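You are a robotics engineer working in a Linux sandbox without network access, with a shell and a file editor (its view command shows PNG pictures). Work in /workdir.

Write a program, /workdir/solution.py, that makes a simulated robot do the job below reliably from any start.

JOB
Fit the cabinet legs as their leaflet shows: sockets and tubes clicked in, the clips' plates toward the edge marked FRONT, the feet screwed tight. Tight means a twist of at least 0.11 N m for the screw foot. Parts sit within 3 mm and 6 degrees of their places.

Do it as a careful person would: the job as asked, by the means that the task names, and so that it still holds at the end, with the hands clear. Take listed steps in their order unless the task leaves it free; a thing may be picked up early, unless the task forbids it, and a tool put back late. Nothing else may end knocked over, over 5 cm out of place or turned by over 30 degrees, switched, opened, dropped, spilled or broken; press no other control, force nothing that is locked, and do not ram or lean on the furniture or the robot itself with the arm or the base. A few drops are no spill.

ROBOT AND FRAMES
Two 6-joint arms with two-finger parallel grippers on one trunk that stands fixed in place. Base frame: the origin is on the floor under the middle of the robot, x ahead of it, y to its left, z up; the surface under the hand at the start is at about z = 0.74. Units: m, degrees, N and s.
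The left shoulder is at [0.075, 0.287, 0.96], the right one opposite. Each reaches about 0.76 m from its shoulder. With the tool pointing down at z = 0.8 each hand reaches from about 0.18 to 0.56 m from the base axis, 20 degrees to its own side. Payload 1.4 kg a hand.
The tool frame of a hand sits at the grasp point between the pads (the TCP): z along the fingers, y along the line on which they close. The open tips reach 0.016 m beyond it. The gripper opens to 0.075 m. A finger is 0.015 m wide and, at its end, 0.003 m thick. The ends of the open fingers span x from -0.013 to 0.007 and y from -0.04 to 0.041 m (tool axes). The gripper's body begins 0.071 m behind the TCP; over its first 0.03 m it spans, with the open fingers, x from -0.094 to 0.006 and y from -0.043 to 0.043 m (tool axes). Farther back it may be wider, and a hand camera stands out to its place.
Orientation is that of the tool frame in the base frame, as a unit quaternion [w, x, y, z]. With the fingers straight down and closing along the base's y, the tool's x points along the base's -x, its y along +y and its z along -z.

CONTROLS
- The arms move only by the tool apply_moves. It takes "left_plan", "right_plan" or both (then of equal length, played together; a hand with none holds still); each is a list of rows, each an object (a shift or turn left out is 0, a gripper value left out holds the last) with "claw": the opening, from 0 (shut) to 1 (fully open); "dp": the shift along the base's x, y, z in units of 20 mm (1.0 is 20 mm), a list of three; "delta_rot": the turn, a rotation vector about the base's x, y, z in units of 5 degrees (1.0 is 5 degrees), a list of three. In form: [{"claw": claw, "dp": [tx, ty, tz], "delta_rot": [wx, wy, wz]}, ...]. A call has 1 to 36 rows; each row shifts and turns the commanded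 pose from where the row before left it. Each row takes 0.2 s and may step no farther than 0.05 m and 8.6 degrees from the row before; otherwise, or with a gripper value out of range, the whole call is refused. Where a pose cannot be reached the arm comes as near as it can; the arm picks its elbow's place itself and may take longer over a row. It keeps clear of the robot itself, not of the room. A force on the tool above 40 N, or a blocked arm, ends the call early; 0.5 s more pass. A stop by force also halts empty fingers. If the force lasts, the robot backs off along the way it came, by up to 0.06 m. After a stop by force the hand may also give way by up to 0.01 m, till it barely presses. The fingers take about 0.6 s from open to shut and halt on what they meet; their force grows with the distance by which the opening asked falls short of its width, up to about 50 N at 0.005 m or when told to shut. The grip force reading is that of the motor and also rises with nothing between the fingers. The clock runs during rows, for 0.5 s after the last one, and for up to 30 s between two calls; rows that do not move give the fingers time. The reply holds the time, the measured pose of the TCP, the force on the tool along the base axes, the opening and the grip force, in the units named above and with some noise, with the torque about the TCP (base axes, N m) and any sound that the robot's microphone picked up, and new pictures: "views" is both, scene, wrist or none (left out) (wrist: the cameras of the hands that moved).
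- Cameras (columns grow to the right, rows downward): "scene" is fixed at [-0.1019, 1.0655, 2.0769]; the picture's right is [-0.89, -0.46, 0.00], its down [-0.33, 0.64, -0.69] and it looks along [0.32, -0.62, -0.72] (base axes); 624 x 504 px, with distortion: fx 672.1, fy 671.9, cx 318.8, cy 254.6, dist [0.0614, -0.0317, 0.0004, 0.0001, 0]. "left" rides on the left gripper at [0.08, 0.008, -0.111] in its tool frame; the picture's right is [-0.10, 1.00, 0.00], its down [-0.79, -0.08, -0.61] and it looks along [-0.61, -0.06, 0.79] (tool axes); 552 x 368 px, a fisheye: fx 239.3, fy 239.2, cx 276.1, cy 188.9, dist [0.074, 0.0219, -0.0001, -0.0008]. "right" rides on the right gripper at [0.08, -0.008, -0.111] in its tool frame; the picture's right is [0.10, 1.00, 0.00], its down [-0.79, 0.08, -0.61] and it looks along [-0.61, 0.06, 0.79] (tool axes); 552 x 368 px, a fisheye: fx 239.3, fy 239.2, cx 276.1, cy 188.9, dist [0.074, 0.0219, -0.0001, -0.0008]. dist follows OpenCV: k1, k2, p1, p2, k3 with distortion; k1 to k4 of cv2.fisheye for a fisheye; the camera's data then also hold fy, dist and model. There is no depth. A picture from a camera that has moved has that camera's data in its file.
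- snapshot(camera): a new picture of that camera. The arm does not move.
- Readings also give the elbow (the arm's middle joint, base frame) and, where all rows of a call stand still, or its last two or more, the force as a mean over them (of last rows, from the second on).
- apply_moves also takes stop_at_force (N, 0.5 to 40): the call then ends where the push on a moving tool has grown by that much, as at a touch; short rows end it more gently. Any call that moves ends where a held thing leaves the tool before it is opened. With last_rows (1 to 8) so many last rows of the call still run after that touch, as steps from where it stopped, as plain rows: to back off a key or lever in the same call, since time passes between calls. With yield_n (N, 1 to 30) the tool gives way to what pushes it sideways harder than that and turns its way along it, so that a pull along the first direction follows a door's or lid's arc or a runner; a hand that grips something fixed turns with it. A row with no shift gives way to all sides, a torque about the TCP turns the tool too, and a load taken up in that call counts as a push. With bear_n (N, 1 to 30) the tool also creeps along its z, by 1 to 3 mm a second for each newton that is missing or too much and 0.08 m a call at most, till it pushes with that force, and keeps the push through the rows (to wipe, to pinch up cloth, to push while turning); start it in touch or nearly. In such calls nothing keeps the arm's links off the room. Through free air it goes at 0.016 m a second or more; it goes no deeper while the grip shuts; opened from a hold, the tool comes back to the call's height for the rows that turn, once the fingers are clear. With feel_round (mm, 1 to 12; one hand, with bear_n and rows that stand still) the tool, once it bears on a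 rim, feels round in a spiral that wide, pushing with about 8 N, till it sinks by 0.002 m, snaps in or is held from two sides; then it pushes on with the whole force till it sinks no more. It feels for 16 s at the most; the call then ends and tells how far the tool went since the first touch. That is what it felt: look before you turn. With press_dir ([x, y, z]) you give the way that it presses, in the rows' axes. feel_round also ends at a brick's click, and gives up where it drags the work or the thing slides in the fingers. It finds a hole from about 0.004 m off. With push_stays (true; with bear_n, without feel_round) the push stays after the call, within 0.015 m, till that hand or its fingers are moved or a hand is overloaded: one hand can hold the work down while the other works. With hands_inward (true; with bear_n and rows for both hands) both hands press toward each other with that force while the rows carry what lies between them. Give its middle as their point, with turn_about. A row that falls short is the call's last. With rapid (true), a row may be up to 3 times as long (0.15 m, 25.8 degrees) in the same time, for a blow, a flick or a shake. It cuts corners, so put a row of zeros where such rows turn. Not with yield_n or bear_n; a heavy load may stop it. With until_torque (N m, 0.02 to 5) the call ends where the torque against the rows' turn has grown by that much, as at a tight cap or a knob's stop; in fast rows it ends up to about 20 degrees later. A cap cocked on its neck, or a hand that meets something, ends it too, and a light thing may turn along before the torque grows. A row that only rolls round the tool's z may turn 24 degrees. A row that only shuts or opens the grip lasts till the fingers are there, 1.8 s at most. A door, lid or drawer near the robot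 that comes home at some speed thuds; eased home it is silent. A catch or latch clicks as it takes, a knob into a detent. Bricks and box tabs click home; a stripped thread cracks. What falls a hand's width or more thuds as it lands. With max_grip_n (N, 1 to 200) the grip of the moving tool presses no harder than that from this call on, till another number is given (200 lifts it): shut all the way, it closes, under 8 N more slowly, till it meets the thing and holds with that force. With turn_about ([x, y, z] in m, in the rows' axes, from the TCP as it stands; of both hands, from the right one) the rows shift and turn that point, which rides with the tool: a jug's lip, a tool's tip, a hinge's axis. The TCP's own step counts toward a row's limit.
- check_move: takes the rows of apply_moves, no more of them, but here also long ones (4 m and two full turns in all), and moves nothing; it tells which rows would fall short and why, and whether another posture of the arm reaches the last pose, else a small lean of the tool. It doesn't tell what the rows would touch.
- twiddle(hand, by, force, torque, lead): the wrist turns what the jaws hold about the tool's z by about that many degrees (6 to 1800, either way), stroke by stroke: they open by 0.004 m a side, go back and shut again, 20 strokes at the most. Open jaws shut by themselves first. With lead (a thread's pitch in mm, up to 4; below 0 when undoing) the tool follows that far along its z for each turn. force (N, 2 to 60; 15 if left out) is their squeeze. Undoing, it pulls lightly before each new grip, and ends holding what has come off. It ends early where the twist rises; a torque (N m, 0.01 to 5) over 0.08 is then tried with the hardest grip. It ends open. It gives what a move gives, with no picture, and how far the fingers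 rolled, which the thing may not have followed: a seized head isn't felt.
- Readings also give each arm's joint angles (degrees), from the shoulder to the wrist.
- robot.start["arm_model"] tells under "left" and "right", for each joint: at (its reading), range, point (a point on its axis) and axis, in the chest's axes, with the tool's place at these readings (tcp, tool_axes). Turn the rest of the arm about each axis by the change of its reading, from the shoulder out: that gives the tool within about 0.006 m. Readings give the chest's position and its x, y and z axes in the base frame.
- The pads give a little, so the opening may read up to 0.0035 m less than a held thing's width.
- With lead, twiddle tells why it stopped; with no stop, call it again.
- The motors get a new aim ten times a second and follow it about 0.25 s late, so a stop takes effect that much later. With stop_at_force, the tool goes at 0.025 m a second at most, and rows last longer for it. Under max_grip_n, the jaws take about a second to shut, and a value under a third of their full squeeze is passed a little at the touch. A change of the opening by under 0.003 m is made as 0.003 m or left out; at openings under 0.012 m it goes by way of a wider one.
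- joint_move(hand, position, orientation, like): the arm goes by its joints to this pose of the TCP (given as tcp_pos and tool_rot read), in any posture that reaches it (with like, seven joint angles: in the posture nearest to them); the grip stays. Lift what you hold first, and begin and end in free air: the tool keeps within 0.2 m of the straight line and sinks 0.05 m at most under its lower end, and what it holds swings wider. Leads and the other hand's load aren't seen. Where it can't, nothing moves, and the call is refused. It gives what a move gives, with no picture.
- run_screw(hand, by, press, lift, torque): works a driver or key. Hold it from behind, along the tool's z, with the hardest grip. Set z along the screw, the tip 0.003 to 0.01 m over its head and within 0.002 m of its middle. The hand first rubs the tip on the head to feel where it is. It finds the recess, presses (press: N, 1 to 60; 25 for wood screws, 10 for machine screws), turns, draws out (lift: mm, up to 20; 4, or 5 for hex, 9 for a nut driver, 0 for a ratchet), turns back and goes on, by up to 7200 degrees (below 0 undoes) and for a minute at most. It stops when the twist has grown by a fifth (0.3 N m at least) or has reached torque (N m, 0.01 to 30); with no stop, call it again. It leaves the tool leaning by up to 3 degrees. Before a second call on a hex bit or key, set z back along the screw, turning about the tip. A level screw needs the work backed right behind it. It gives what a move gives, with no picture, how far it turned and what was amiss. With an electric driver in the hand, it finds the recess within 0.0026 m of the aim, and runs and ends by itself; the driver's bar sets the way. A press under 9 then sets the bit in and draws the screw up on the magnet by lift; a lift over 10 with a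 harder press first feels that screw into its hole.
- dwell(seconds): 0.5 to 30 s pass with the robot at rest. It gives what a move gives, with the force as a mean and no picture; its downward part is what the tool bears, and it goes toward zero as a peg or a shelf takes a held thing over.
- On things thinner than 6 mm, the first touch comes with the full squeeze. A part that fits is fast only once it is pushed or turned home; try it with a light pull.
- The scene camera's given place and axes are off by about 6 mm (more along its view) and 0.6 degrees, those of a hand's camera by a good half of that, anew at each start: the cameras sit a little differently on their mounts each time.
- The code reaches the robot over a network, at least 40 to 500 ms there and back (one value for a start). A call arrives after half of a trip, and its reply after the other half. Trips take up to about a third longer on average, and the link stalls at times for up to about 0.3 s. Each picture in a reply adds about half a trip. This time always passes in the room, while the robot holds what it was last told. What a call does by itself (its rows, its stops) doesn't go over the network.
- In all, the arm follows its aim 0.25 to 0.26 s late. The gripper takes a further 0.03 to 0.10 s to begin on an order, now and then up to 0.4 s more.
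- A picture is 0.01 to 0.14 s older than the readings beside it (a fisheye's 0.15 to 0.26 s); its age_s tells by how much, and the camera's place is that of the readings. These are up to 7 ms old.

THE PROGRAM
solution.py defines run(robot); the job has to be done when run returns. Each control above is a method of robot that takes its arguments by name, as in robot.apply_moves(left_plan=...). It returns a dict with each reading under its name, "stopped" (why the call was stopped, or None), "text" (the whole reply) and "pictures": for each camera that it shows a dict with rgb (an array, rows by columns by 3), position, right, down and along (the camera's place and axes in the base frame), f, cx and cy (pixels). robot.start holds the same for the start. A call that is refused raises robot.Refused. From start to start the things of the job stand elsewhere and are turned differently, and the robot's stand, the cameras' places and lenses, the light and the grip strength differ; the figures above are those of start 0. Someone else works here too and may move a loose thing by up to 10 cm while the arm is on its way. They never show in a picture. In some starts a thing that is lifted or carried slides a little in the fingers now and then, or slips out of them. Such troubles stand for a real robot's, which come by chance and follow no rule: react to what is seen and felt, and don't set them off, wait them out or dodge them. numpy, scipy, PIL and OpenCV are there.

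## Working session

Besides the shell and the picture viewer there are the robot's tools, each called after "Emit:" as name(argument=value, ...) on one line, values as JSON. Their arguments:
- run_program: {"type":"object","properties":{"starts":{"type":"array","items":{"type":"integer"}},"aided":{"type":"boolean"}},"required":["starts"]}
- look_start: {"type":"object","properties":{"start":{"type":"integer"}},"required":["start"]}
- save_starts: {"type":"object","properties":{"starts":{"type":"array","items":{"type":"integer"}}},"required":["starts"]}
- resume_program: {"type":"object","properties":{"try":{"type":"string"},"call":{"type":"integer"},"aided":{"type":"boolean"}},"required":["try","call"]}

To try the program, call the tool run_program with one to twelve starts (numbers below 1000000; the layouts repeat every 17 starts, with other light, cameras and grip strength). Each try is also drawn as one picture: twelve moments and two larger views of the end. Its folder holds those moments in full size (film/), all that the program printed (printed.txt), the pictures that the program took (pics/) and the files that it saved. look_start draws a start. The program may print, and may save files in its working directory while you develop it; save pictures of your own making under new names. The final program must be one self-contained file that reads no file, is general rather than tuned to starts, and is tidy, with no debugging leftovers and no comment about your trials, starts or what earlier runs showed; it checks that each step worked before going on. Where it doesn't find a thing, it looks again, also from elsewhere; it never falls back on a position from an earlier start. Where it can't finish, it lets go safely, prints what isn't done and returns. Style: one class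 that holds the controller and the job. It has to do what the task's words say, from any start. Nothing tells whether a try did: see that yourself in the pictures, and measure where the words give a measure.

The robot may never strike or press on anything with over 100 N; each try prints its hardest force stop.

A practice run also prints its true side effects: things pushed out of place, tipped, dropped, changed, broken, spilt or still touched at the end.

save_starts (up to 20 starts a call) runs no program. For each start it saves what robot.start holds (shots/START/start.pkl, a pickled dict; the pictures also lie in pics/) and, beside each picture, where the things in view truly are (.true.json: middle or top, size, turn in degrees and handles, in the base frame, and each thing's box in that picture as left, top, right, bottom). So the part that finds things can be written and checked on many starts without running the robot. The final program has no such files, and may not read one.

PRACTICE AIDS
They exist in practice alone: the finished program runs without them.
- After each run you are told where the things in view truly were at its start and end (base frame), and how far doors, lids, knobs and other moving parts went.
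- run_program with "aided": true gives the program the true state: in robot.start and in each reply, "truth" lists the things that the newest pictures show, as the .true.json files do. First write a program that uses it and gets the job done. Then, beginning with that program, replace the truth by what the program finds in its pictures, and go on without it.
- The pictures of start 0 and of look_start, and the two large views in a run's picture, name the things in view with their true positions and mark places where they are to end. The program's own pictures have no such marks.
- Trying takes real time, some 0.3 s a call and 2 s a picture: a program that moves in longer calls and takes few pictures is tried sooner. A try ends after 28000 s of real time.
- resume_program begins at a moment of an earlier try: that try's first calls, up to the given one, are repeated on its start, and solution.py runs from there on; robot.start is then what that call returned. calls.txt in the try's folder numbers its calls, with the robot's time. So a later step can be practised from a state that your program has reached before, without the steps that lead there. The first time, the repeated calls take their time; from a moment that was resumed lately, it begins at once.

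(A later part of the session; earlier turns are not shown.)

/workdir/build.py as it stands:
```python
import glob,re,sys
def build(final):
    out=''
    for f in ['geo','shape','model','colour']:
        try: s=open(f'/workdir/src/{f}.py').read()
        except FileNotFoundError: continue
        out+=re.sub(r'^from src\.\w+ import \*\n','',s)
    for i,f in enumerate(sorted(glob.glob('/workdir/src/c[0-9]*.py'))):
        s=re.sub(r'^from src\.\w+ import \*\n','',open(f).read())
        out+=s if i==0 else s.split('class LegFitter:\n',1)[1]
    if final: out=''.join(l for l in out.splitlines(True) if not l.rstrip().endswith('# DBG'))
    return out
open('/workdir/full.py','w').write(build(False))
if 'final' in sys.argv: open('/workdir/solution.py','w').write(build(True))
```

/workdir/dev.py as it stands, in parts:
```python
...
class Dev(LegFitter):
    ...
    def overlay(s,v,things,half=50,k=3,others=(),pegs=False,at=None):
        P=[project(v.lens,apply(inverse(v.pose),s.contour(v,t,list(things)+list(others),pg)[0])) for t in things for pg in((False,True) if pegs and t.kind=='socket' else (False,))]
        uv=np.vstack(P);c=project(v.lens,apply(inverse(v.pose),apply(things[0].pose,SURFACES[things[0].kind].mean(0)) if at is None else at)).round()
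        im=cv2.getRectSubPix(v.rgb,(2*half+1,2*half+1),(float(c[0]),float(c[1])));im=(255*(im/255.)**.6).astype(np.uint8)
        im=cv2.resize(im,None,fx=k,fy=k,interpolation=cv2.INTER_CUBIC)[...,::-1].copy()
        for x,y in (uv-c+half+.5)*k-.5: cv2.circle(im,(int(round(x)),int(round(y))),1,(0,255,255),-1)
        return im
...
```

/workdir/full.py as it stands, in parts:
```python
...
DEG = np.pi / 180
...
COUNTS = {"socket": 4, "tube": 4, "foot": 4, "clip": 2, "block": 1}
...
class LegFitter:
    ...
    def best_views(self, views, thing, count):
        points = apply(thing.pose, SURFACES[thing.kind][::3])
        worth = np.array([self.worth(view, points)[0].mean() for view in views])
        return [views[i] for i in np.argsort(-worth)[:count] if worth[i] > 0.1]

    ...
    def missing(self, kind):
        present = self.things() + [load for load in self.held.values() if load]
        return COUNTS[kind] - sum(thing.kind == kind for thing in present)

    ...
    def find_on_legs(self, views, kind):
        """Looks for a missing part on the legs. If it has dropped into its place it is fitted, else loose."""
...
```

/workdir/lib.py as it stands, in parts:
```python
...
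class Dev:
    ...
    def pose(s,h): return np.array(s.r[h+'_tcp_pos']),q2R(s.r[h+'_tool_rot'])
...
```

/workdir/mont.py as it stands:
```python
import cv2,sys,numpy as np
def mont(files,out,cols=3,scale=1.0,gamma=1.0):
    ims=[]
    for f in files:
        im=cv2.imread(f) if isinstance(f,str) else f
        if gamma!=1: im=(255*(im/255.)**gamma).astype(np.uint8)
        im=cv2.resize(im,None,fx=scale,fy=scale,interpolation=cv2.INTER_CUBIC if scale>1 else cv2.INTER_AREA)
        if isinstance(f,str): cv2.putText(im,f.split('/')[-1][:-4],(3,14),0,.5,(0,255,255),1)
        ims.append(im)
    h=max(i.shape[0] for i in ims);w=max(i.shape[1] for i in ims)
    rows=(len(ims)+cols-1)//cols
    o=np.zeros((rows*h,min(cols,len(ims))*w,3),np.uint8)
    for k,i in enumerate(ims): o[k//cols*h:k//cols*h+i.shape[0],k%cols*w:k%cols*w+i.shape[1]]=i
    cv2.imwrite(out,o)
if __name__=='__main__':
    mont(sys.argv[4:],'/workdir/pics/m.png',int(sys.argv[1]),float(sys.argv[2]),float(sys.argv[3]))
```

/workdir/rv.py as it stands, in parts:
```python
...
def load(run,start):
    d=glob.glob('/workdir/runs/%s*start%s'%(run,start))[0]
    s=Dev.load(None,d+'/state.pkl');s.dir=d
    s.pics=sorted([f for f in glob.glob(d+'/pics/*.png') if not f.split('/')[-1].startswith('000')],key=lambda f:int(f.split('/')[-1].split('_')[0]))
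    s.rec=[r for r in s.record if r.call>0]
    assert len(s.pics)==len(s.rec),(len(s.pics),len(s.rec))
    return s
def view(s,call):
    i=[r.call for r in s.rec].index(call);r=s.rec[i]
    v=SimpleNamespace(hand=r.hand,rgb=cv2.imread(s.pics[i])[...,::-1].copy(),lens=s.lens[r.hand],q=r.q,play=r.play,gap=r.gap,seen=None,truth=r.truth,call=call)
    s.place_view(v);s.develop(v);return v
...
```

```bash
cd /workdir && cat src/c3_find.py
```

```text
from src.colour import *


class LegFitter:

    # ------------------------------------------------------------ finding things

    def worth(self, view, points):
        """How well a picture shows the points, and their pixels."""
        local = apply(inverse(view.pose).astype(points.dtype), points)
        pixels, far = project(view.lens, local), np.linalg.norm(local, axis=-1)
        steep = np.clip(4 * ((view.pose[2, 3] - points[..., 2]) / far - 0.3), 0, 1)
        return (sample(view.blind, pixels) < 0.5) * np.minimum(1, 0.3 / far) ** 2 * steep, pixels

    def best_views(self, views, thing, count):
        points = apply(thing.pose, SURFACES[thing.kind][::3])
        worth = np.array([self.worth(view, points)[0].mean() for view in views])
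        return [views[i] for i in np.argsort(-worth)[:count] if worth[i] > 0.1]

    def contour(self, view, thing, others, pegs=False):
        """Points of a thing's outline that a picture should show, the image's normals there, and which are rings."""
        camera, eye = inverse(view.pose), view.pose[:3, 3]
        solids = [box((-170.2, 170.2), (-118.3, 118.3), (-0.5, 0))] if thing.kind == "panel" else SOLIDS[thing.kind]
        step = 0.006 if thing.kind in ("panel", "block") else 0.0025
        points, along, away, inner = outline(solids, RINGS.get(thing.kind, []), apply(inverse(thing.pose), eye), step)
        keep = points[:, 2] > 0.0089 if thing.kind == "socket" and not pegs else np.full(len(points), True)
        keep &= points[:, 2] < 0.0089 if pegs else True
        points, along, away = (apply(thing.pose, p) for p in (points, points + 1e-4 * along, points + 0.002 * away))
        pixels, along_px, away_px = (project(view.lens, apply(camera, p)) for p in (points, along, away))
        normals = unit(along_px - pixels)[:, ::-1] * [1, -1]
        normals *= np.sign(((away_px - pixels) * normals).sum(1))[:, None]
        keep &= sample(view.blind, pixels) < 0.5
        for other in others:
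            if other is not thing and np.linalg.norm(other.pose[:2, 3] - thing.pose[:2, 3]) < 0.3:
                local = inverse(other.pose)
                hit = first_hit(SOLIDS[other.kind], apply(local, eye), (away - eye) @ local[:3, :3].T)
                keep &= hit > np.where((COLOUR[other.kind] == COLOUR[thing.kind]) & ~inner, 1e6, 0.995)
        return points[keep], normals[keep], inner[keep]

    def fit(self, things, views, spread, about=None, others=(), span=6, within=1.0, either=False):
        """The rigid move that best lays the things' outlines on the pictures' edges, and the share of them
        that then lie on an edge. The spread says how far it may shift and turn, in the given frame.
        Besides, all edges may lie a little in or out, and each of several pictures a little aside.
        With either, a thing may also be paler than its ground, as in its own shadow."""
        about = frame(things[0].pose[:3, 3]) if about is None else about
        spread = np.concatenate([spread, [0.25], np.full(2 * len(views), 0.8 * (len(views) > 1))]) + 1e-9
        x, support, hessian = np.zeros(len(spread)), 0.0, np.diag(spread ** -2)
        for spans in ((span, span / 2 + 1), (3, 2, 2)):
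            move = about @ twist(x[:6]) @ inverse(about)
            moved = [SimpleNamespace(kind=thing.kind, pose=move @ thing.pose) for thing in things]
            contours = [(i, COLOUR[thing.kind], *self.contour(view, thing, moved + list(others)))
                        for i, view in enumerate(views) for thing in moved]
            near = [np.linalg.norm(contour[2][:, :2] - about[:2, 3], axis=1) < within for contour in contours]
            contours = [(i, colour, *(a[k] for a in arrays)) for (i, colour, *arrays), k in zip(contours, near)
                        if k.sum() > 3]
            for width in spans if contours else ():
                moves = about @ twist(x[:6] + np.vstack([np.zeros(6), 1e-5 * np.eye(6)])) @ inverse(move @ about)
                hessian, gradient, met = np.diag(spread ** -2), -x / spread ** 2, []
                for i, colour, points, normals, inner in contours:
                    view, jacobian = views[i], np.zeros((len(points), len(x)))
                    pixels = project(view.lens, apply(inverse(view.pose) @ moves, points))
                    jacobian[:, :6] = ((pixels[1:] - pixels[0]) * normals).sum(-1).T / 1e-5
                    jacobian[:, 6], jacobian[:, 7 + 2 * i:9 + 2 * i] = ~inner, normals
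                    pixels = pixels[0] + (jacobian[:, 6:] @ x[6:])[:, None] * normals
                    offsets, strength = edge_offsets(view.edges[colour], pixels, normals, width, either)
                    if inner.any():
                        offsets[inner], strength[inner] = edge_offsets(view.edges["light"], pixels[inner],
                                                                       normals[inner], width)
                    strength = np.clip(strength / 0.25, 0, 1)
                    weight = strength ** 2 / (1 + (3 * offsets / width) ** 2) ** 2
                    hessian += jacobian.T @ (weight[:, None] * jacobian)
                    gradient += jacobian.T @ (weight * offsets)
                    met.append(strength * np.exp(-0.5 * (offsets / 0.7) ** 2))
                x = x + np.linalg.solve(hessian, gradient)
                support = np.concatenate(met).sum() / (sum(map(len, met)) + 10)
        self.fitted_by = x[:7], np.sqrt(np.diag(np.linalg.inv(hessian)))[:7]  # DBG
        return about @ twist(x[:6]) @ inverse(about), support

    def match(self, thing, views, spread, about=None, either=False):
        """Moves a thing to where the pictures show it, if need be from some way off; tells how well it fits there."""
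        others = self.things(but=thing)
        move, support = self.fit([thing], views, spread, about, others, 5, either=either)
        if support < 0.55:
            move, support = max((move, support), self.fit([thing], views, 2.5 * np.array(spread), about, others, 14),
                                key=lambda result: result[1])
        if support > 0.3:
            thing.pose = move @ thing.pose
        return support

    def refine(self, thing, views, others=(), lean=0.03, height=0.001):
        """Fits a loose thing to the pictures that show it best; tells how well it fits."""
        views = self.best_views(views, thing, 8)
        middle = frame(apply(thing.pose, SURFACES[thing.kind].mean(0)))
        heading_counts = thing.kind in ("clip", "block") or abs(thing.pose[2, 2]) < 0.95
        move, support = self.fit([thing], views, [0.005, 0.005, height, lean, lean, 0.15 * heading_counts], middle,
                                 [other for other in others if other is not thing])
        thing.pose, thing.support = move @ thing.pose, support * min(1.0, len(views) / 3)
        return thing.support

    def votes(self, views):
        """For each point, the share of the pictures that show each colour there, and the pictures' weight."""
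        total, weight = np.zeros(SPACE.shape[:-1] + (len(COLOURS),), np.float32), np.zeros(SPACE.shape[:-1], np.float32)
        for view in views:
            near = self.worth(view, SPACE[:, :, 0])[0] + self.worth(view, SPACE[:, :, -1])[0] > 0.2
            worth, pixels = self.worth(view, SPACE[near])
            total[near] += worth[..., None] / 255 * sample(view.masks, pixels)
            weight[near] += worth
        return total / (weight[..., None] + 0.05), weight

    def map_table(self, votes, weight):
        """Works out the table's outline from where its colour shows at its height."""
        green = ndimage.binary_opening((votes[:, :, 0, -1] > 0.6) & (weight[:, :, 0] > 0.5), iterations=2)
        self.table = ConvexHull(MAP[green][:, :2]).equations

    def on_table(self, points):
        """How far inside the table's outline points lie."""
        return -(points[..., :2] @ self.table[:, :2].T + self.table[:, 2]).max(-1)

    def proposals(self, kind, votes):
        """Poses in which a thing's shape matches the votes for its colour, the best first."""
        filled = np.clip((votes[..., COLOURS.index(COLOUR[kind])] - 0.45) / 0.45, 0, 1)
        filled *= self.on_table(SPACE[:, :, :1]) > -0.005
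        half = int(np.ptp(SURFACES[kind], axis=0).max() * 0.75 / CELL) + 3
        cells = CELL * (np.moveaxis(np.mgrid[-half:half + 1, -half:half + 1, :SPACE.shape[2]], 0, -1) + UP / 2)
        over = distance(SOLIDS["panel"], apply(inverse(self.panel), SPACE[:, :, 1])) < 0
        filled[over] = np.pad(filled[over][:, 3:-1] * 0.4 + filled[over][:, 4:] * 0.6, ((0, 0), (0, 4)))
        found = []
        for rest, count in RESTS[kind]:
            poses, scores = turn(z=np.arange(count) * 2 * np.pi / count) @ rest, []
            for pose in poses:
                depth = distance(SOLIDS[kind], apply(inverse(pose), cells))
                inside, shell = depth < 0, (depth > 0.004) & (depth < 0.011)
                kernel = (inside / inside.sum() - 0.8 * shell / shell.sum()).astype(np.float32)
                scores.append(sum(cv2.filter2D(filled[:, :, z], -1, kernel[:, :, z])
                                  for z in np.flatnonzero(kernel.any((0, 1)))))
            scores = np.array(scores)
            peaks = scores == ndimage.maximum_filter(scores, (max(count // 3, 1), 7, 7), mode="wrap")
            for i, a, b in np.argwhere(peaks & (scores > 0.45)):
                place = shift(*MAP[a, b, :2], PANEL_TOP if over[a, b] else TABLE)
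                found.append(SimpleNamespace(kind=kind, pose=place @ poses[i], score=scores[i, a, b]))
        return sorted(found, key=lambda thing: -thing.score)

    def overlap(self, a, b):
        """Whether two things would lie in each other."""
        if np.linalg.norm(a.pose[:3, 3] - b.pose[:3, 3]) > 0.25:
            return False
        if {a.kind, b.kind} == {"foot", "block"}:
            foot, block = (a, b) if a.kind == "foot" else (b, a)
            return distance(SOLIDS["block"], apply(inverse(block.pose) @ foot.pose, [0, 0, 0.031])) < 0
        return any(distance(SOLIDS[p.kind], apply(inverse(p.pose) @ q.pose, CORES[q.kind])).min() < -0.003
                   for p, q in ((a, b), (b, a)))

    def missing(self, kind):
        present = self.things() + [load for load in self.held.values() if load]
        return COUNTS[kind] - sum(thing.kind == kind for thing in present)

    def find_things(self, views, votes):
        """Adds the missing things that the pictures show to the loose ones."""
        def fits_in(thing):
            return self.missing(thing.kind) and not any(self.overlap(thing, other) for other in self.things())

        old = len(self.loose)
        for kinds in (["block"], ORDER):
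            found = [thing for kind in filter(self.missing, kinds)
                     for thing in list(filter(fits_in, self.proposals(kind, votes)))[:120]]
            for least in (0.55, 0.4):
                found = [thing for thing in found if fits_in(thing) and self.refine(thing, views, self.things()) > 0.25]
                for thing in sorted(found, key=lambda thing: -thing.support):
                    if thing.support > least and fits_in(thing):
                        self.loose.append(thing)
        self.suspects = []
        for kind in filter(self.missing, ORDER):
            self.suspects += [self.find_askew(views, seed)
                              for seed in itertools.islice(self.patches(views, kind, votes), 4)]
        self.suspects.sort(key=lambda thing: -thing.support)
        for thing in self.suspects:
            if thing.support > 0.42 and self.missing(thing.kind) and not any(
                    self.overlap(thing, other) for other in self.loose[old:]):
                self.loose.append(thing)
        for thing in self.loose[old:]:
            self.refine(thing, views, self.things(), lean=0.06)
            if thing.kind == "socket":
                self.find_pegs(thing, self.best_views(views, thing, 20), self.things())

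    def showing(self, views, kind, points):
        """For sets of points, by how much the pictures show a kind's colour there rather than the table's,
        from -1 to 1; less where they show the points badly."""
        total, weight = 0, 0.1
        for view in views:
            worth, pixels = self.worth(view, points)
            colours = sample(view.masks[..., [COLOURS.index(COLOUR[kind]), -1]], pixels) / 255
            total, weight = total + (worth * (colours[..., 0] - colours[..., 1])).mean(-1), weight + worth.mean(-1)
        return total / weight

    def patches(self, views, kind, votes):
        """Rough poses of a part where its colour shows and nothing is known to be, the plainest first."""
        seeds, places = self.proposals(kind, votes), [np.zeros(3)]
        for seed in seeds:
            seed.score = self.showing(views, kind, apply(seed.pose, INSIDES[kind]))
        seeds = sorted((seed for seed in seeds if seed.score > 0.3), key=lambda seed: -seed.score)
        for seed in seeds:
            place = apply(seed.pose, SURFACES[kind].mean(0))
            if (place[0] > 0.18 and np.linalg.norm(place - places, axis=1).min() > 0.03
                    and self.room(place[None], self.things()) > 0.006):
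                places.append(place)
                yield seed

    def find_askew(self, views, seed):
        """The pose, however askew, in which a part best fits the pictures near a rough one: many poses are shaken,
        ever less, into its colour's patches and out of other things, and then on to the edges."""
        kind, views, things = seed.kind, self.best_views(views, seed, 8), self.things()
        middle = frame(SURFACES[kind].mean(0))

        def shaken(poses, size, count):
            shakes = size * self.random.normal(size=(len(poses), count, 6)) * np.repeat([0.007, 0.25], 3)
            return poses[:, None] @ middle @ twist(shakes * (np.arange(count) > 0)[:, None]) @ inverse(middle)

        poses = seed.pose @ middle @ frame(r=Rotation.random(60, self.random).as_matrix()) @ inverse(middle)
        for size, count in zip(np.geomspace(1, 0.15, 10), np.geomspace(40, 8, 10).astype(int)):
            trials = shaken(poses, size, 30)
            points = apply(trials, 0.96 * SURFACES[kind] + 0.04 * middle[:3, 3])
            scores = self.showing(views, kind, points) - 20 * np.maximum(-0.002 - self.room(points, things), 0).max(-1)
            poses = trials[np.arange(len(poses)), scores.argmax(1)][np.argsort(-scores.max(1))[:count]]
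        for size in (0.6, 0.4, 0.2, 0):
            found = [SimpleNamespace(kind=kind, pose=pose) for pose in poses]
            best = max(found, key=lambda thing: self.refine(thing, views, things, lean=0.1, height=0.003))
            poses = shaken(best.pose[None], size, 8)[0]
        best.support *= min(len(views) / 5, 1) * (self.room(apply(best.pose, SURFACES[kind]), things).min() > -0.006)
        self.log("askew", kind, seed.pose[:3, 3], scores.max().round(2), len(views), round(best.support, 2), best.pose[:3, 2].round(2))  # DBG
        return best

    def find_on_legs(self, views, kind):
        """Looks for a missing part on the legs. If it has dropped into its place it is fitted, else loose."""
        part, found = PARTS[kind], []
        for leg in [leg for leg in range(COUNTS[kind]) if (kind, leg) not in self.fitted]:
            spins = turn(z=np.arange(24 if kind == "clip" else 1) * 15 * DEG)
            heights = shift(z=np.linspace(0, part.entry, int(part.entry / 0.003) + 1))[:, None]
            poses = (self.panel @ heights @ self.seat(kind, leg) @ spins).reshape(-1, 4, 4)
            shares = self.showing(views, kind, apply(poses, INSIDES[kind]))
            found += [SimpleNamespace(kind=kind, pose=poses[i], leg=leg) for i in np.argsort(-shares)[:12]
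                      if shares[i] > 0.45]
        for thing in found:
            self.refine(thing, views, self.things(), lean=0.08)
        if found and max(thing.support for thing in found) < 0.45:
            found = [SimpleNamespace(**vars(self.find_askew(views, seed)), leg=seed.leg) for seed in found[:12:4]]
        self.log("on legs", kind, [(thing.leg, round(thing.support, 2)) for thing in found])  # DBG
        thing = max(found, key=lambda thing: thing.support, default=None)
        if thing and thing.support > 0.45:
            pose = inverse(self.panel) @ thing.pose
            if pose[2, 3] - part.seat < part.stays and pose[2, 2] > 0.95 and self.at_leg(thing, thing.leg):
                self.fitted[kind, thing.leg] = shift(*LEGS[thing.leg], pose[2, 3]) @ turn(z=heading(pose))
                self.unsure.add(thing.leg)
            else:
                self.loose.append(thing)

    def find_pegs(self, socket, views, others, trust=0.0):
        """Turns a socket about its axis to where the pictures show its pegs, or leaves it if they show
        them less plainly than it is trusted."""
        turns, scores = np.arange(-45, 45, 1.5) * DEG, []
        for angle in turns:
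            trial, met = SimpleNamespace(kind="socket", pose=socket.pose @ turn(z=angle)), [np.zeros(5)]
            for view in views:
                points, normals, _ = self.contour(view, trial, [other for other in others if other is not socket], True)
                if len(points):
                    offsets, strength = edge_offsets(view.edges["grey"], self.worth(view, points)[1], normals, 2)
                    met.append(np.clip(strength / 0.25, 0, 1) * np.exp(-0.5 * offsets ** 2))
            scores.append(np.concatenate(met).mean())
        scores = ndimage.gaussian_filter1d(scores, 1.0, mode="wrap")
        self.peg_scores = scores  # DBG
        socket.pose = socket.pose @ turn(z=turns[np.argmax(scores + trust * np.exp(-0.5 * (turns / (7 * DEG)) ** 2))])

    def map_heights(self, votes, weight):
        """Maps the pale things that are not part of the job, and all that the pictures have not shown to be free."""
        white, green = votes[..., COLOURS.index("white")], votes[..., COLOURS.index("green")]
        known = np.any([distance(SOLIDS[thing.kind], apply(inverse(thing.pose), SPACE[:, :, :10:3])).min(2)
                        < (0.012 if thing.kind in PARTS else 0.025) for thing in self.things()], axis=0)
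        unknown = ~known & (self.on_table(MAP) > 0.01)
        tops = (((white > 0.55) & (green < 0.2) & (weight > 0.8))[:, :, :13] * np.arange(1, 14)).max(2) * unknown
        labels, _ = ndimage.label(ndimage.binary_closing(tops > 0, iterations=2))
        large = (labels > 0) & (np.bincount(labels.ravel())[labels] > 14)
        covered = green[:, :, 0] < 0.3
        large &= ndimage.binary_dilation(green[:, :, 0] < 0.7)
        heights = TABLE + large * (CELL * ndimage.maximum_filter(tops, 7) + 0.018)
        hidden = (covered & unknown) | (weight[:, :, 0] < 0.2)
        hidden = ndimage.binary_opening(np.pad(hidden, 8, "edge"), np.ones((13, 13)))[8:-8, 8:-8]
        depth = CELL * np.cumsum(ndimage.maximum_filter1d(hidden, 17, axis=1), axis=0)
        leaflet = np.where(weight[:, :, 0] < 0.2, 1.05, np.minimum(TABLE + 0.015 + 2.4 * depth, 1.05))
        heights[hidden] = np.where(MAP[..., 0] > self.panel[0, 3] + 0.12, leaflet, 0.83)[hidden]
        self.set_heights(heights)

    def track_panel(self, views, others=()):
        """Follows the loose panel, with what is fitted to it; gives its pose as the pictures show it, or None."""
        panel = self.panel
        for span in (9, 4):
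            move, support = self.fit(self.assembly(panel), views, [0.008, 0.008, 0.002, 0.007, 0.007, 0.04],
                                     others=self.loose + list(others), span=span)
            panel = move @ panel
        self.log("panel", round(support, 2), (untwist(inverse(self.panel) @ panel) * [1e3, 1e3, 1e3, 57, 57, 57]).round(1))  # DBG
        if support < 0.4:
            return None
        self.panel = shift(*panel[:2, 3], PANEL_TOP) @ turn(z=heading(panel))
        return panel

    def track_leg(self, panel, leg, views, others=()):
        """A push from the side can leave a leg leaning. Records how it is tilted, and tells by what angle."""
        base, parts = shift(*LEGS[leg]), self.assembly(panel)[1:]
        stack = [part for part in parts if self.at_leg(part, leg)]
        others = [part for part in parts if not self.at_leg(part, leg)] + self.loose + list(others)
        leans = np.vstack([np.zeros(3), 0.055 * turn(z=np.arange(6) * np.pi / 3)[:, :3, 0]])
        best, self.tilts[leg] = 0.4, np.eye(4)
        for lean in leans if ("tube", leg) in self.fitted else ():
            guess = panel @ base @ frame(r=rotation(lean)) @ inverse(panel @ base)
            move, support = self.fit([SimpleNamespace(kind=part.kind, pose=guess @ part.pose) for part in stack],
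                                     views, [0.0003, 0.0003, 0.0003, 0.03, 0.03, 0], panel @ base, others)
            tilt = inverse(panel) @ move @ guess @ panel
            support -= 1.2 * angle_between(tilt[:3, 2], UP)
            if support > best:
                best, self.tilts[leg] = support, tilt
        self.log("leg", leg, round(best, 2), (apply(self.tilts[leg], [*LEGS[leg], 0.089])[:2] - LEGS[leg]).round(4) * 1e3)  # DBG
        return angle_between(self.tilts[leg][:3, 2], UP)

    def regain_panel(self, views, votes):
        """Finds the panel by its colour after it has been moved; tells whether it did."""
        white = (votes[:, :, 3, COLOURS.index("white")] > 0.5).astype(np.float32)
        cells = CELL * np.moveaxis(np.mgrid[-45:46, -45:46, -1:0], 0, -1)[:, :, 0]
        before, guesses = self.panel, []
        far = np.linalg.norm(MAP - before[:3, 3], axis=-1)
        for yaw in heading(before) + np.arange(-88, 89, 2) * DEG:
            depth = distance(SOLIDS["panel"], apply(turn(z=-yaw), cells))
            scores = cv2.filter2D(white, -1, (depth <= 0) * 1.0 - (depth > 0) * (depth < 0.015)) * (far < 0.25)
            place = MAP.reshape(-1, 3)[(scores - 200 * far).argmax()]
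            guesses.append((scores.max() - 20 * abs(yaw - heading(before)), shift(*place[:2], PANEL_TOP) @ turn(z=yaw)))
        for _, self.panel in sorted(guesses, key=lambda guess: -guess[0])[:5]:
            if self.track_panel(views) is not None:
                return True
        self.panel = before
        return False

    def notice(self, view):
        """Gives up the loose things in whose place a picture shows the bare table."""
        for thing in list(self.loose):
            worth, pixels = self.worth(view, apply(thing.pose, INSIDES[thing.kind]))
            colours = dict(zip(COLOURS, worth / 255 @ sample(view.masks, pixels) / (worth.sum() + 1e-6)))
            if worth.mean() > 0.5 and colours[COLOUR[thing.kind]] < 0.15 and colours["green"] > 0.7:
                self.log("gone", thing.kind, thing.pose[:3, 3], colours)  # DBG
                self.forget(thing)

    def forget(self, thing):
        self.loose = [other for other in self.loose if other is not thing]
        self.doubtful = thing.pose[:3, 3]

    def search(self):
        """Looks over the table, first where something was lost, till all things are placed again."""
        place, self.doubtful, views = self.doubtful, None, []
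        for radius, count in ((0.17, 6), (0.3, 5), (1.0, 9)):
            ground = MAP[::6, ::6].reshape(-1, 3)
            ground = ground[(self.on_table(ground) > 0) & (np.linalg.norm(ground - place, axis=1) < radius)
                            & (np.abs(ground[:, 1] - self.middle()) < 0.55) & (ground[:, 0] < 0.74)]
            for hand in [HANDS[int(place[1] < -0.02)]] if radius < 0.2 else HANDS:
                near = ground[np.linalg.norm(ground - ARM_BASE[hand], axis=1) < 0.72]
                views += self.look_around(hand, near, count, views) if len(near) else []
            votes, _ = self.votes(views)
            if (self.best_views(views, self.things()[0], 1) and self.track_panel(views) is None
                    and not self.regain_panel(views, votes) and radius < 1):
                continue
            for thing in list(self.loose):
                trial = SimpleNamespace(kind=thing.kind, pose=thing.pose)
                if len(self.best_views(views, thing, 3)) == 3:
                    if self.refine(trial, views, self.things(but=thing)) > 0.4:
                        thing.pose = trial.pose
                    else:
                        self.forget(thing)
            self.find_things(views, votes)
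            for below, kind in zip(ORDER, ORDER[1:]):
                if self.missing(kind) and not self.undone(below):
                    self.find_on_legs(views, kind)
            self.doubtful = None
            self.log("search", radius, len(views), {kind: self.missing(kind) for kind in COUNTS})  # DBG
            if not any(map(self.missing, ORDER)):
                return
```

```bash
cd /workdir && cat st19.py; echo ----; cat rv.py; echo ----; cat rep.py; echo ---; cat lint.py; ls runs | tail -30; df -h /workdir | tail -1
```

```text
from rv import *
s=load(sys.argv[1],sys.argv[2]);a,b=int(sys.argv[3]),int(sys.argv[4])
f=[f for f in sorted(glob.glob(s.dir+'/st/*.pkl')) if int(f.split('/')[-1][:4])>=b][0];m=Dev.load(None,f)
V=[view(s,r.call) for r in s.rec if a<r.call<=b];m.lens=s.lens
print(len(V),[(t['centre'],t['tilt'],t['yaw']) for t in {tuple(t['centre']):t for v in V for t in v.truth if t['tilt']>20}.values()])
m.loose=[t for t in m.loose if not(t.kind=='socket' and abs(t.pose[2,2])<.9)];n=len(m.loose)
if len(sys.argv)>5: RESTS[sys.argv[5]]=RESTS[sys.argv[5]][:1]+RESTS[sys.argv[5]][2:];m.loose=[t for t in m.loose if not(t.kind==sys.argv[5] and abs(t.pose[2,2])<.9)];n=len(m.loose)
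votes,_=m.votes(V);t0=time.time();m.find_things(V,votes);print('%.0fs'%(time.time()-t0),[(p.kind,round(p.support,2),int(np.arccos(p.pose[2,2])/DEG),p.pose[:3,3].round(3)) for p in m.loose[n:]])
ims=[m.overlay(v,[p],half=40,k=3) for p in m.loose[n:] for v in m.best_views(V,p,4)]
if ims: mont.mont(ims,'/workdir/pics/m.png',4)
----
import sys,glob,json;sys.path.insert(0,'/workdir')
from dev import *
import mont
def load(run,start):
    d=glob.glob('/workdir/runs/%s*start%s'%(run,start))[0]
    s=Dev.load(None,d+'/state.pkl');s.dir=d
    s.pics=sorted([f for f in glob.glob(d+'/pics/*.png') if not f.split('/')[-1].startswith('000')],key=lambda f:int(f.split('/')[-1].split('_')[0]))
    s.rec=[r for r in s.record if r.call>0]
    assert len(s.pics)==len(s.rec),(len(s.pics),len(s.rec))
    return s
def view(s,call):
    i=[r.call for r in s.rec].index(call);r=s.rec[i]
    v=SimpleNamespace(hand=r.hand,rgb=cv2.imread(s.pics[i])[...,::-1].copy(),lens=s.lens[r.hand],q=r.q,play=r.play,gap=r.gap,seen=None,truth=r.truth,call=call)
    s.place_view(v);s.develop(v);return v
def full(s,v,things,k=1.5):
    im=cv2.resize((255*(v.rgb/255.)**.7).astype(np.uint8),None,fx=k,fy=k,interpolation=cv2.INTER_CUBIC)[...,::-1].copy()
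    for t in things:
        for x,y in (project(v.lens,apply(inverse(v.pose),s.contour(v,t,list(things))[0]))+.5)*k-.5: cv2.circle(im,(int(round(x)),int(round(y))),1,(0,255,255),-1)
    cv2.putText(im,str(v.call),(3,14),0,.5,(0,255,255),1)
    return im
if __name__=='__main__':
    s=load(*sys.argv[1:3]);mont.mont([full(s,view(s,int(c)),s.things(),1.2) for c in sys.argv[3:]],'/workdir/pics/m.png',2)
----
import sys,glob,re
for d in sorted(glob.glob('/workdir/runs/%s*'%sys.argv[1])):
    try: L=open(d+'/dbg.txt').read().splitlines()
    except FileNotFoundError: continue
    out=[];
    for l in L:
        w=l.split();c=w[0]
        if w[2]=='plan': out.append(('\n  ' if not out or w[3] not in ''.join(out) else ' ')+('%s%s'%(w[3],w[4]) if not out or w[3] not in ''.join(out) else w[4])+(w[5][0]+w[7] if len(w)>7 else 'NONE'))
        elif 'MISFIT' in l: out.append('.')
        elif 'snap' in l and 'push' in l: out.append('s'+w[3])
        elif 'TURN' in l: out.append('T' if l.endswith('None') else '!')
        elif w[2]=='search': out.append('(search%s)'%c if sum('search' in o for o in out)<6 else 'S')
        else:
            for k in('LOST','PICK FAILED','UNSEEN LOAD','PANEL UNSEEN','RESEAT','no route','gone','NUDGE','SECOND LOOK'):
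                if k in l: out.append('(%s%s)'%(k,c))
            if 'STOP' in l and 'torque' not in l and 'twist' not in l: out.append('(STOP%s)'%c)
            if w[2] in('END','saved'): out.append('\n  '+l)
    print(d.split('/')[-1],''.join(out))
---
import ast,sys,builtins,symtable,re
src=open('/workdir/solution.py').read();tree=ast.parse(src)
top=symtable.symtable(src,'s','exec');G={s.get_name() for s in top.get_symbols() if s.is_assigned() or s.is_imported() or s.is_namespace()}
used=set()
def walk(t):
    for s in t.get_symbols():
        if s.is_global() and s.is_referenced() or (t is top and s.is_referenced()):
            used.add(s.get_name())
            if s.get_name() not in G and not hasattr(builtins,s.get_name()): print('undefined',s.get_name(),t.get_name())
    def free(t): return {s.get_name() for c in t.get_children() for s in c.get_symbols() if s.is_free()}|{n for c in t.get_children() for n in free(c)}
    if t.get_type()=='function':
        for s in t.get_symbols():
            if s.is_local() and not s.is_referenced() and s.get_name() not in free(t) and s.get_name() not in('_','self') and not s.get_name().startswith('.'): print('unused local',s.get_name(),'in',t.get_name())
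    for c in t.get_children(): walk(c)
walk(top)
print('unused globals',G-used-{'run'})
cls=[n for n in tree.body if isinstance(n,ast.ClassDef)][0]
meths={n.name for n in cls.body if isinstance(n,ast.FunctionDef)}
loads={n.attr for n in ast.walk(tree) if isinstance(n,ast.Attribute) and isinstance(n.ctx,ast.Load)}
stores={n.attr for n in ast.walk(tree) if isinstance(n,ast.Attribute) and isinstance(n.ctx,ast.Store)}
selfl={n.attr for n in ast.walk(tree) if isinstance(n,ast.Attribute) and isinstance(n.ctx,ast.Load) and isinstance(n.value,ast.Name) and n.value.id=='self'}
print('unused methods',meths-loads-{'__init__'},'stored never read',stores-loads,'self undefined',selfl-meths-stores)
print('long',[i+1 for i,l in enumerate(src.splitlines()) if len(l)>120])
print('words',re.findall(r'(?i)\b(dbg|debug|trial run|truth|start \d+|todo)\b',src))
035_start74
035_start75
035_start76
035_start77
035_start78
036_start74
036_start75
036_start76
036_start79
036_start80
036_start81
036_start82
037_start76
038_start76
039_start74
040_start74
041_start81
042_start82
043_start74
043_start81
044_start83
044_start84
044_start85
044_start86
044_start87
044_start88
044_start89
045_start86
046_start84
047_start85
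/dev/vda        252G  5.4G   76G   7% /
```

```bash
cd /workdir && python3 build.py && cat > st29.py <<'E'
from rv import *
s=load('044','87');a,b=402,417
fs=sorted(glob.glob(s.dir+'/st/*.pkl'))
f=[f for f in fs if int(f.split('/')[-1][:4])>=b][0];print(f);m=Dev.load(None,f)
V=[view(s,r.call) for r in s.rec if a<r.call<=b];m.lens=s.lens
print(len(V),[ (t['centre'],t['tilt'],t['yaw']) for t in V[-1].truth if 'clip' in t['name']])
print([(t.kind) for t in m.loose], m.fitted.keys(), {k:m.missing(k) for k in COUNTS})
n=len(m.loose);t0=time.time()
m.find_on_legs(V,'clip');print('%.0fs'%(time.time()-t0),[(p.kind,round(p.support,2),int(np.arccos(p.pose[2,2])/DEG),p.pose[:3,3].round(3)) for p in m.loose[n:]],m.fitted.keys())
ims=[m.overlay(v,[p],half=40,k=3) for p in m.loose[n:] for v in m.best_views(V,p,4)]
if ims: mont.mont(ims,'/workdir/pics/m.png',4)
E
python3 st29.py
```

```text
/workdir/runs/044_start87/st/0477_clip1.pkl
6 [([0.264, 0.031, 0.797], 0, -96.0), ([0.231, -0.215, 0.848], 33, -104.0)]
['block', 'foot', 'foot', 'foot', 'foot'] dict_keys([('socket', 2), ('socket', 3), ('socket', 0), ('socket', 1), ('tube', 2), ('tube', 3), ('tube', 0), ('tube', 1), ('clip', 0)]) {'socket': 0, 'tube': 0, 'foot': 0, 'clip': 1, 'block': 0}
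#477 1025s askew clip [ 0.2432 -0.2193  0.8362] 0.87 6 0.8 [-0.52  0.06  0.85]
#477 1025s askew clip [ 0.2433 -0.2211  0.8389] 0.88 5 0.84 [-0.52  0.07  0.85]
#477 1025s askew clip [ 0.2449 -0.2218  0.8447] 0.87 5 0.84 [-0.52  0.07  0.85]
#477 1025s on legs clip [(1, np.float64(0.8)), (1, np.float64(0.84)), (1, np.float64(0.84))]
6s [('clip', np.float64(0.84), 31, array([ 0.243, -0.22 ,  0.842]))] dict_keys([('socket', 2), ('socket', 3), ('socket', 0), ('socket', 1), ('tube', 2), ('tube', 3), ('tube', 0), ('tube', 1), ('clip', 0)])
```

```bash
cd /workdir && cat src/c1_motion.py
```

```text
from src.model import *


class LegFitter:
    """The controller and the job."""

    def __init__(self, robot):
        self.robot = robot
        self.reply = robot.start
        self.random = np.random.default_rng(0)
        self.heard = ""

        # The arms.
        self.errors = {hand: ERROR_MEAN.copy() for hand in HANDS}
        self.play = {hand: np.zeros(6) for hand in HANDS}  # at which end of its play each joint lies
        self.aim = {hand: self.reading(hand) for hand in HANDS}  # the commanded pose
        self.joints = {hand: backward(hand, self.aim[hand]) for hand in HANDS}
        self.lead = {hand: np.zeros(6) for hand in HANDS}  # how far the aim runs ahead of each joint
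        self.width = {hand: OPEN for hand in HANDS}  # of the part that the fingers were last opened for
        self.held = {hand: None for hand in HANDS}

        # The cameras.
        self.mounts = {hand: [] for hand in HANDS}
        self.lens = {}
        self.white = {}
        self.views = []

        # The work.
        self.table = None  # its outline
        self.panel = None  # its pose
        self.loose = []  # the things that lie about
        self.fitted = {}  # by kind and leg, the poses of parts in the panel's frame
        self.leaning = {}  # likewise, how far they lean
        self.fast = set()  # likewise, those that have clicked in or are screwed tight
        self.tilts = [np.eye(4) for _ in LEGS]  # how each leg was last seen to lean, in the panel's frame
        self.unsure = set()  # legs that want another look
        self.suspects = []  # what may be missing parts, the likeliest first
        self.doubtful = None  # a place that wants another look
        self.mishaps = {hand: [] for hand in HANDS}  # poses of the tool that have failed

        self.set_heights(np.where(MAP[..., 0] > 0.56, 1.05, 0.85))
        for hand in HANDS:
            self.look(hand, robot.start["pictures"][hand])

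    # ------------------------------------------------------------ talking to the robot

    def call(self, name, **arguments):
        reply = getattr(self.robot, name)(**arguments)
        self.called(name, reply)  # DBG
        if "left_tcp_pos" in reply:
            self.reply = reply
            self.heard += " ".join(line for line in reply["text"].splitlines() if line.startswith("heard"))
            for hand in HANDS:
                q = backward(hand, self.reading(hand))
                if np.isfinite(q).all():
                    moved = (q - self.joints[hand]) / np.maximum(-ERROR_MEAN[6:12], 1e-3)
                    self.play[hand], self.joints[hand] = np.clip(self.play[hand] + moved, -1, 1), q
        return reply

    def reading(self, hand):
        w, x, y, z = self.reply[hand + "_tool_rot"]
        return frame(self.reply[hand + "_tcp_pos"], Rotation.from_quat([x, y, z, w]).as_matrix())

    def tool(self, hand):
        """Where the tool truly is."""
        return true_tool(hand, self.joints[hand], self.play[hand], self.errors[hand])

    def gap(self, hand):
        return self.reply[hand + "_finger_gap"]

    def command_for(self, hand, tools, rounds=3):
        """What to command so that the tool truly gets to these poses."""
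        commands = tools
        for _ in range(rounds):
            q = backward(hand, commands)
            step = inverse(true_tool(hand, q, self.play[hand], self.errors[hand])) @ tools
            commands = commands @ np.where(np.isfinite(step), step, np.eye(4))
        return commands

    def move(self, hand, plan, **options):
        """Plays rows; tells why they were stopped, if they were."""
        stopped = self.call("apply_moves", **{hand + "_plan": plan}, **options)["stopped"]
        if stopped:
            self.show(hand, "STOP")  # DBG
            self.aim[hand] = self.reading(hand)
        return stopped

    def follow(self, hand, commands, **options):
        """Plays commanded poses; tells why they were stopped, if they were."""
        last, rows = self.aim[hand], []
        for command in commands:
            step = untwist(inverse(last) @ command)
            count = int(max(np.linalg.norm(step[:3]) / 0.045, np.linalg.norm(step[3:]) / (8.3 * DEG))) + 1
            rows += list(blend(last, command, np.arange(1, count + 1) / count))
            last = command
        for first in range(0, len(rows), 36):
            poses = [self.aim[hand]] + rows[first:first + 36]
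            stopped = self.move(hand, [{"dp": ((b[:3, 3] - a[:3, 3]) / 0.02).tolist(),
                                        "delta_rot": (rotvec(b[:3, :3] @ a[:3, :3].T) / (5 * DEG)).tolist()}
                                       for a, b in zip(poses, poses[1:])], **options)
            if stopped:
                return stopped
            self.aim[hand] = poses[-1]
        return None

    def steer(self, hand, tools, push=0.0, **options):
        """Leads the tool through poses. The commands run ahead by the joints' friction, and bend the soft joints
        just so far that the tool, if it is held at these poses, pushes straight down with so many newtons."""
        q = backward(hand, self.command_for(hand, tools))
        if not np.isfinite(q).all():
            return "out of reach"
        leads = [np.clip((backward(hand, self.aim[hand]) - self.joints[hand]) / DRAG, -1, 1)]
        for step in np.diff(q, axis=0, prepend=self.joints[hand][None]):
            leads.append(np.clip(np.nan_to_num(leads[-1]) + 8 * step / DRAG, -1, 1))
        links = link_frames(hand, q)
        levers = np.stack([(links[j][:, :3, :3] @ JOINT_AXES[j]
                            * np.cross(UP, links[6][:, :3, 3] - links[j][:, :3, 3])).sum(-1) for j in range(6)], -1)
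        self.lead[hand] = DRAG * leads[-1]
        commands = list(forward(hand, q + DRAG * leads[1:] + push * levers / STIFFNESS))
        return self.follow(hand, commands + commands[-1:] * 2, **options)

    def glide(self, hand, goal, push=0.0, step=0.012):
        """A straight move of the tool."""
        start = self.tool(hand)
        way = untwist(inverse(start) @ goal)
        count = int(max(np.linalg.norm(way[:3]) / step, np.linalg.norm(way[3:]) / (5 * DEG))) + 1
        return self.steer(hand, blend(start, goal, np.arange(1, count + 1) / count), push)

    def trim(self, hand):
        """In free air, brings the aim as it is reckoned here into line with where the arm has come to rest."""
        aim, rest = self.aim[hand], forward(hand, self.joints[hand] + self.lead[hand])
        self.aim[hand] = blend(aim, rest, 0.3 if np.linalg.norm(aim[:3, 3] - rest[:3, 3]) < 0.004 else 1.0)

    def settle(self, hand, goal, within=0.0005):
        """A straight move through free air, corrected till the tool rests at the goal."""
        self.glide(hand, goal)
        for _ in range(6):
            miss = np.linalg.norm((goal[:3, 3] - self.tool(hand)[:3, 3]) * [1, 1, 0.5])
            if not within < miss < 0.008:
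                return
            self.trim(hand)
            self.glide(hand, goal)

    def grip(self, hand, force):
        self.move(hand, [{"claw": 0.0}], max_grip_n=force)

    def open(self, hand, width=OPEN):
        """Opens the fingers to go round a part of this width."""
        self.held[hand], self.width[hand] = None, width
        for _ in range(3):
            if not self.move(hand, [{"claw": min((width + SLACK) / OPEN, 1.0)}]):
                break

    # ------------------------------------------------------------ keeping clear

    def set_heights(self, heights):
        """Takes the heights of all that is not part of the job, and works out the distances from it."""
        levels = MAP_CORNER[2] + CELL * np.arange(70)
        self.heights = heights  # DBG
        self.field = CELL * (ndimage.distance_transform_edt(levels > heights[..., None]) - 0.5).astype(np.float32)

    def assembly(self, panel):
        """Kind and pose of the panel and of the parts that are fitted to it."""
        return [SimpleNamespace(kind="panel", pose=panel)] + [
            SimpleNamespace(kind=kind, pose=panel @ seat) for (kind, _), seat in self.fitted.items()]

    def things(self, but=None):
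        """Everything of known shape that is not in a hand."""
        if self.panel is None:
            return []
        return self.assembly(self.panel) + [thing for thing in self.loose if thing is not but]

    def room(self, points, things):
        """How far points are from the table, the things and all else on it."""
        cells = np.moveaxis((points - MAP_CORNER) / CELL, -1, 0)
        room = np.minimum(ndimage.map_coordinates(self.field, cells, order=1, mode="nearest"), points[..., 2] - TABLE)
        for thing in things:
            local = apply(inverse(thing.pose), points)
            near = (local ** 2).sum(-1) < (np.linalg.norm(SURFACES[thing.kind], axis=1).max() + 0.07) ** 2
            if near.any():
                room[near] = np.minimum(room[near], distance(SOLIDS[thing.kind], local[near]))
        return room

    def middle(self):
        """The middle of the work, sideways."""
        return -0.18 if self.panel is None else self.panel[1, 3]

    def bounds(self, hand):
        """Where an arm must not go: to the other arm, and into the room beside the work."""
        y, far = 1000 * self.middle(), 2000
        if hand == "left":
            return [box((-far, far), (-far, -310), (0, far)), box((150, far), (y + 580, far), (0, far))]
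        return [box((-far, far), (y + 300, far), (0, far)), box((150, far), (-far, y - 680), (0, far))]

    def reach(self, hand, tools):
        """How far the joints stay from their ends at these poses."""
        reach = joint_margin(backward(hand, tools))
        near = reach > -12 * DEG
        reach[near] = joint_margin(backward(hand, self.command_for(hand, tools[near], 1)))
        return reach

    def clearance(self, hand, tools, gap, things=None, load=None):
        """The least room round the arm, and round its load, at each of these poses."""
        things = self.things() if things is None else things
        points, radii = hand_spheres(tools, gap)
        if load is not None:
            points = np.concatenate([points, apply(tools @ load.grasp, SURFACES[load.kind])], 1)
            radii = np.pad(radii, (0, points.shape[1] - len(radii)))
        links = link_frames(hand, np.nan_to_num(backward(hand, tools)))
        shoulder, elbow, wrist = (links[j][:, None, :3, 3] for j in (1, 2, 3))
        upper = elbow - shoulder
        along = np.clip(((points - shoulder) * upper).sum(-1) / LINKS[2, 2] ** 2, 0, 1)[..., None]
        own = np.minimum(np.linalg.norm(points - shoulder - along * upper, axis=-1) - 0.039,
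                         distance(ROBOT_STAND, points))
        forearm = elbow + np.linspace(0, 1, 5)[:, None] * (wrist - elbow)
        points, radii = np.concatenate([points, forearm], 1), np.append(radii, [0.045] * 5)
        room = np.minimum(self.room(points, things), distance(self.bounds(hand), points))
        room[:, :-5] = np.minimum(room[:, :-5], own)
        return (room - radii).min(1)

    def route(self, hand, goal):
        """Joint angles along a clear way to the goal, or None."""
        ends = np.array([backward(hand, self.aim[hand]), backward(hand, self.command_for(hand, goal))])
        if not np.isfinite(ends).all():
            return None

        def room(q):
            return self.clearance(hand, true_tool(hand, q, 0, self.errors[hand]), self.gap(hand), load=self.held[hand])

        def between(a, b):
            count = int(np.abs((b - a) * [1, 1, 1, 0.6, 0.6, 0.3]).max() / (2 * DEG)) + 2
            return a + np.linspace(0, 1, count)[:, None] * (b - a)

        def clear(i, j):
            q = between(nodes[i], nodes[j])
            gone = np.linalg.norm(forward(hand, q)[:, None, :3, 3] - forward(hand, ends)[:, :3, 3], axis=-1)
            return (room(q) > np.minimum(0.016, (at_ends - 0.002 + 0.2 * gone).min(1))).all()

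        at_ends, nodes = room(ends), ends
        if clear(0, 1):
            return [between(*ends)]
        for spread, inward in ((0.3, 0.0), (1.0, 0.2), (0.5, 0.5), (2.0, 0.3)):
            share = np.clip(self.random.uniform(-0.5, 1.5, (90, 1)), 0, 1)
            tools = forward(hand, ends[0] + share * (ends[1] - ends[0]))
            tools[:, :2, 3] += self.random.uniform(0, inward, (90, 1)) * (ARM_BASE[hand] - tools[:, :3, 3])[:, :2]
            tools[:, :3, 3] += self.random.normal(0, 0.03 * spread, (90, 3))
            tools[:, 2, 3] += self.random.uniform(0, 0.13, 90)
            extra = backward(hand, tools @ twist(self.random.normal(0, 0.2 * spread, (90, 6)) * [0, 0, 0, 1, 1, 2]))
            extra = extra[joint_margin(extra) > 3 * DEG]
            nodes = np.vstack([ends, extra[room(extra) > 0.022][:30]])
            cost, checked = np.linalg.norm((nodes[:, None] - nodes) * [1, 1, 1, 0.5, 0.5, 0.3], axis=-1) + 0.1, set()
            for _ in range(50):
                lengths, before = shortest_path(cost, indices=1, return_predecessors=True)
                if np.isinf(lengths[0]):
                    break
                way = [0]
                while way[-1] != 1:
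                    way.append(before[way[-1]])
                for i, j in zip(way, way[1:]):
                    if (i, j) not in checked and not clear(i, j):
                        cost[i, j] = cost[j, i] = np.inf
                        break
                    checked.add((i, j))
                else:
                    return [between(nodes[i], nodes[j]) for i, j in zip(way, way[1:])]
        return None

    def travel(self, hand, goal):
        """Takes the tool to the goal by a clear way, with the other arm out of it; tells whether it got there."""
        self.park(HANDS[hand == "left"])
        return self.swing(hand, goal)

    def swing(self, hand, goal):
        stretches = self.route(hand, goal)
        if stretches is None:
            self.log("no route", hand, goal[:3, 3])  # DBG
            return False
        q = np.vstack([q[::-2][::-1] for q in stretches])
        if self.steer(hand, true_tool(hand, q, self.play[hand], self.errors[hand])):
            return False
        self.trim(hand)
        return True

    def park(self, hand):
        y = np.clip(self.middle() + 0.43, 0.29, 0.42) if hand == "left" else -0.45
        goal = tool_pose([0.25, y, 1.0], np.arctan2(y - ARM_BASE[hand][1], 0.19), 0.1)
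        return np.linalg.norm(self.tool(hand)[:3, 3] - goal[:3, 3]) < 0.03 or self.swing(hand, goal)
```

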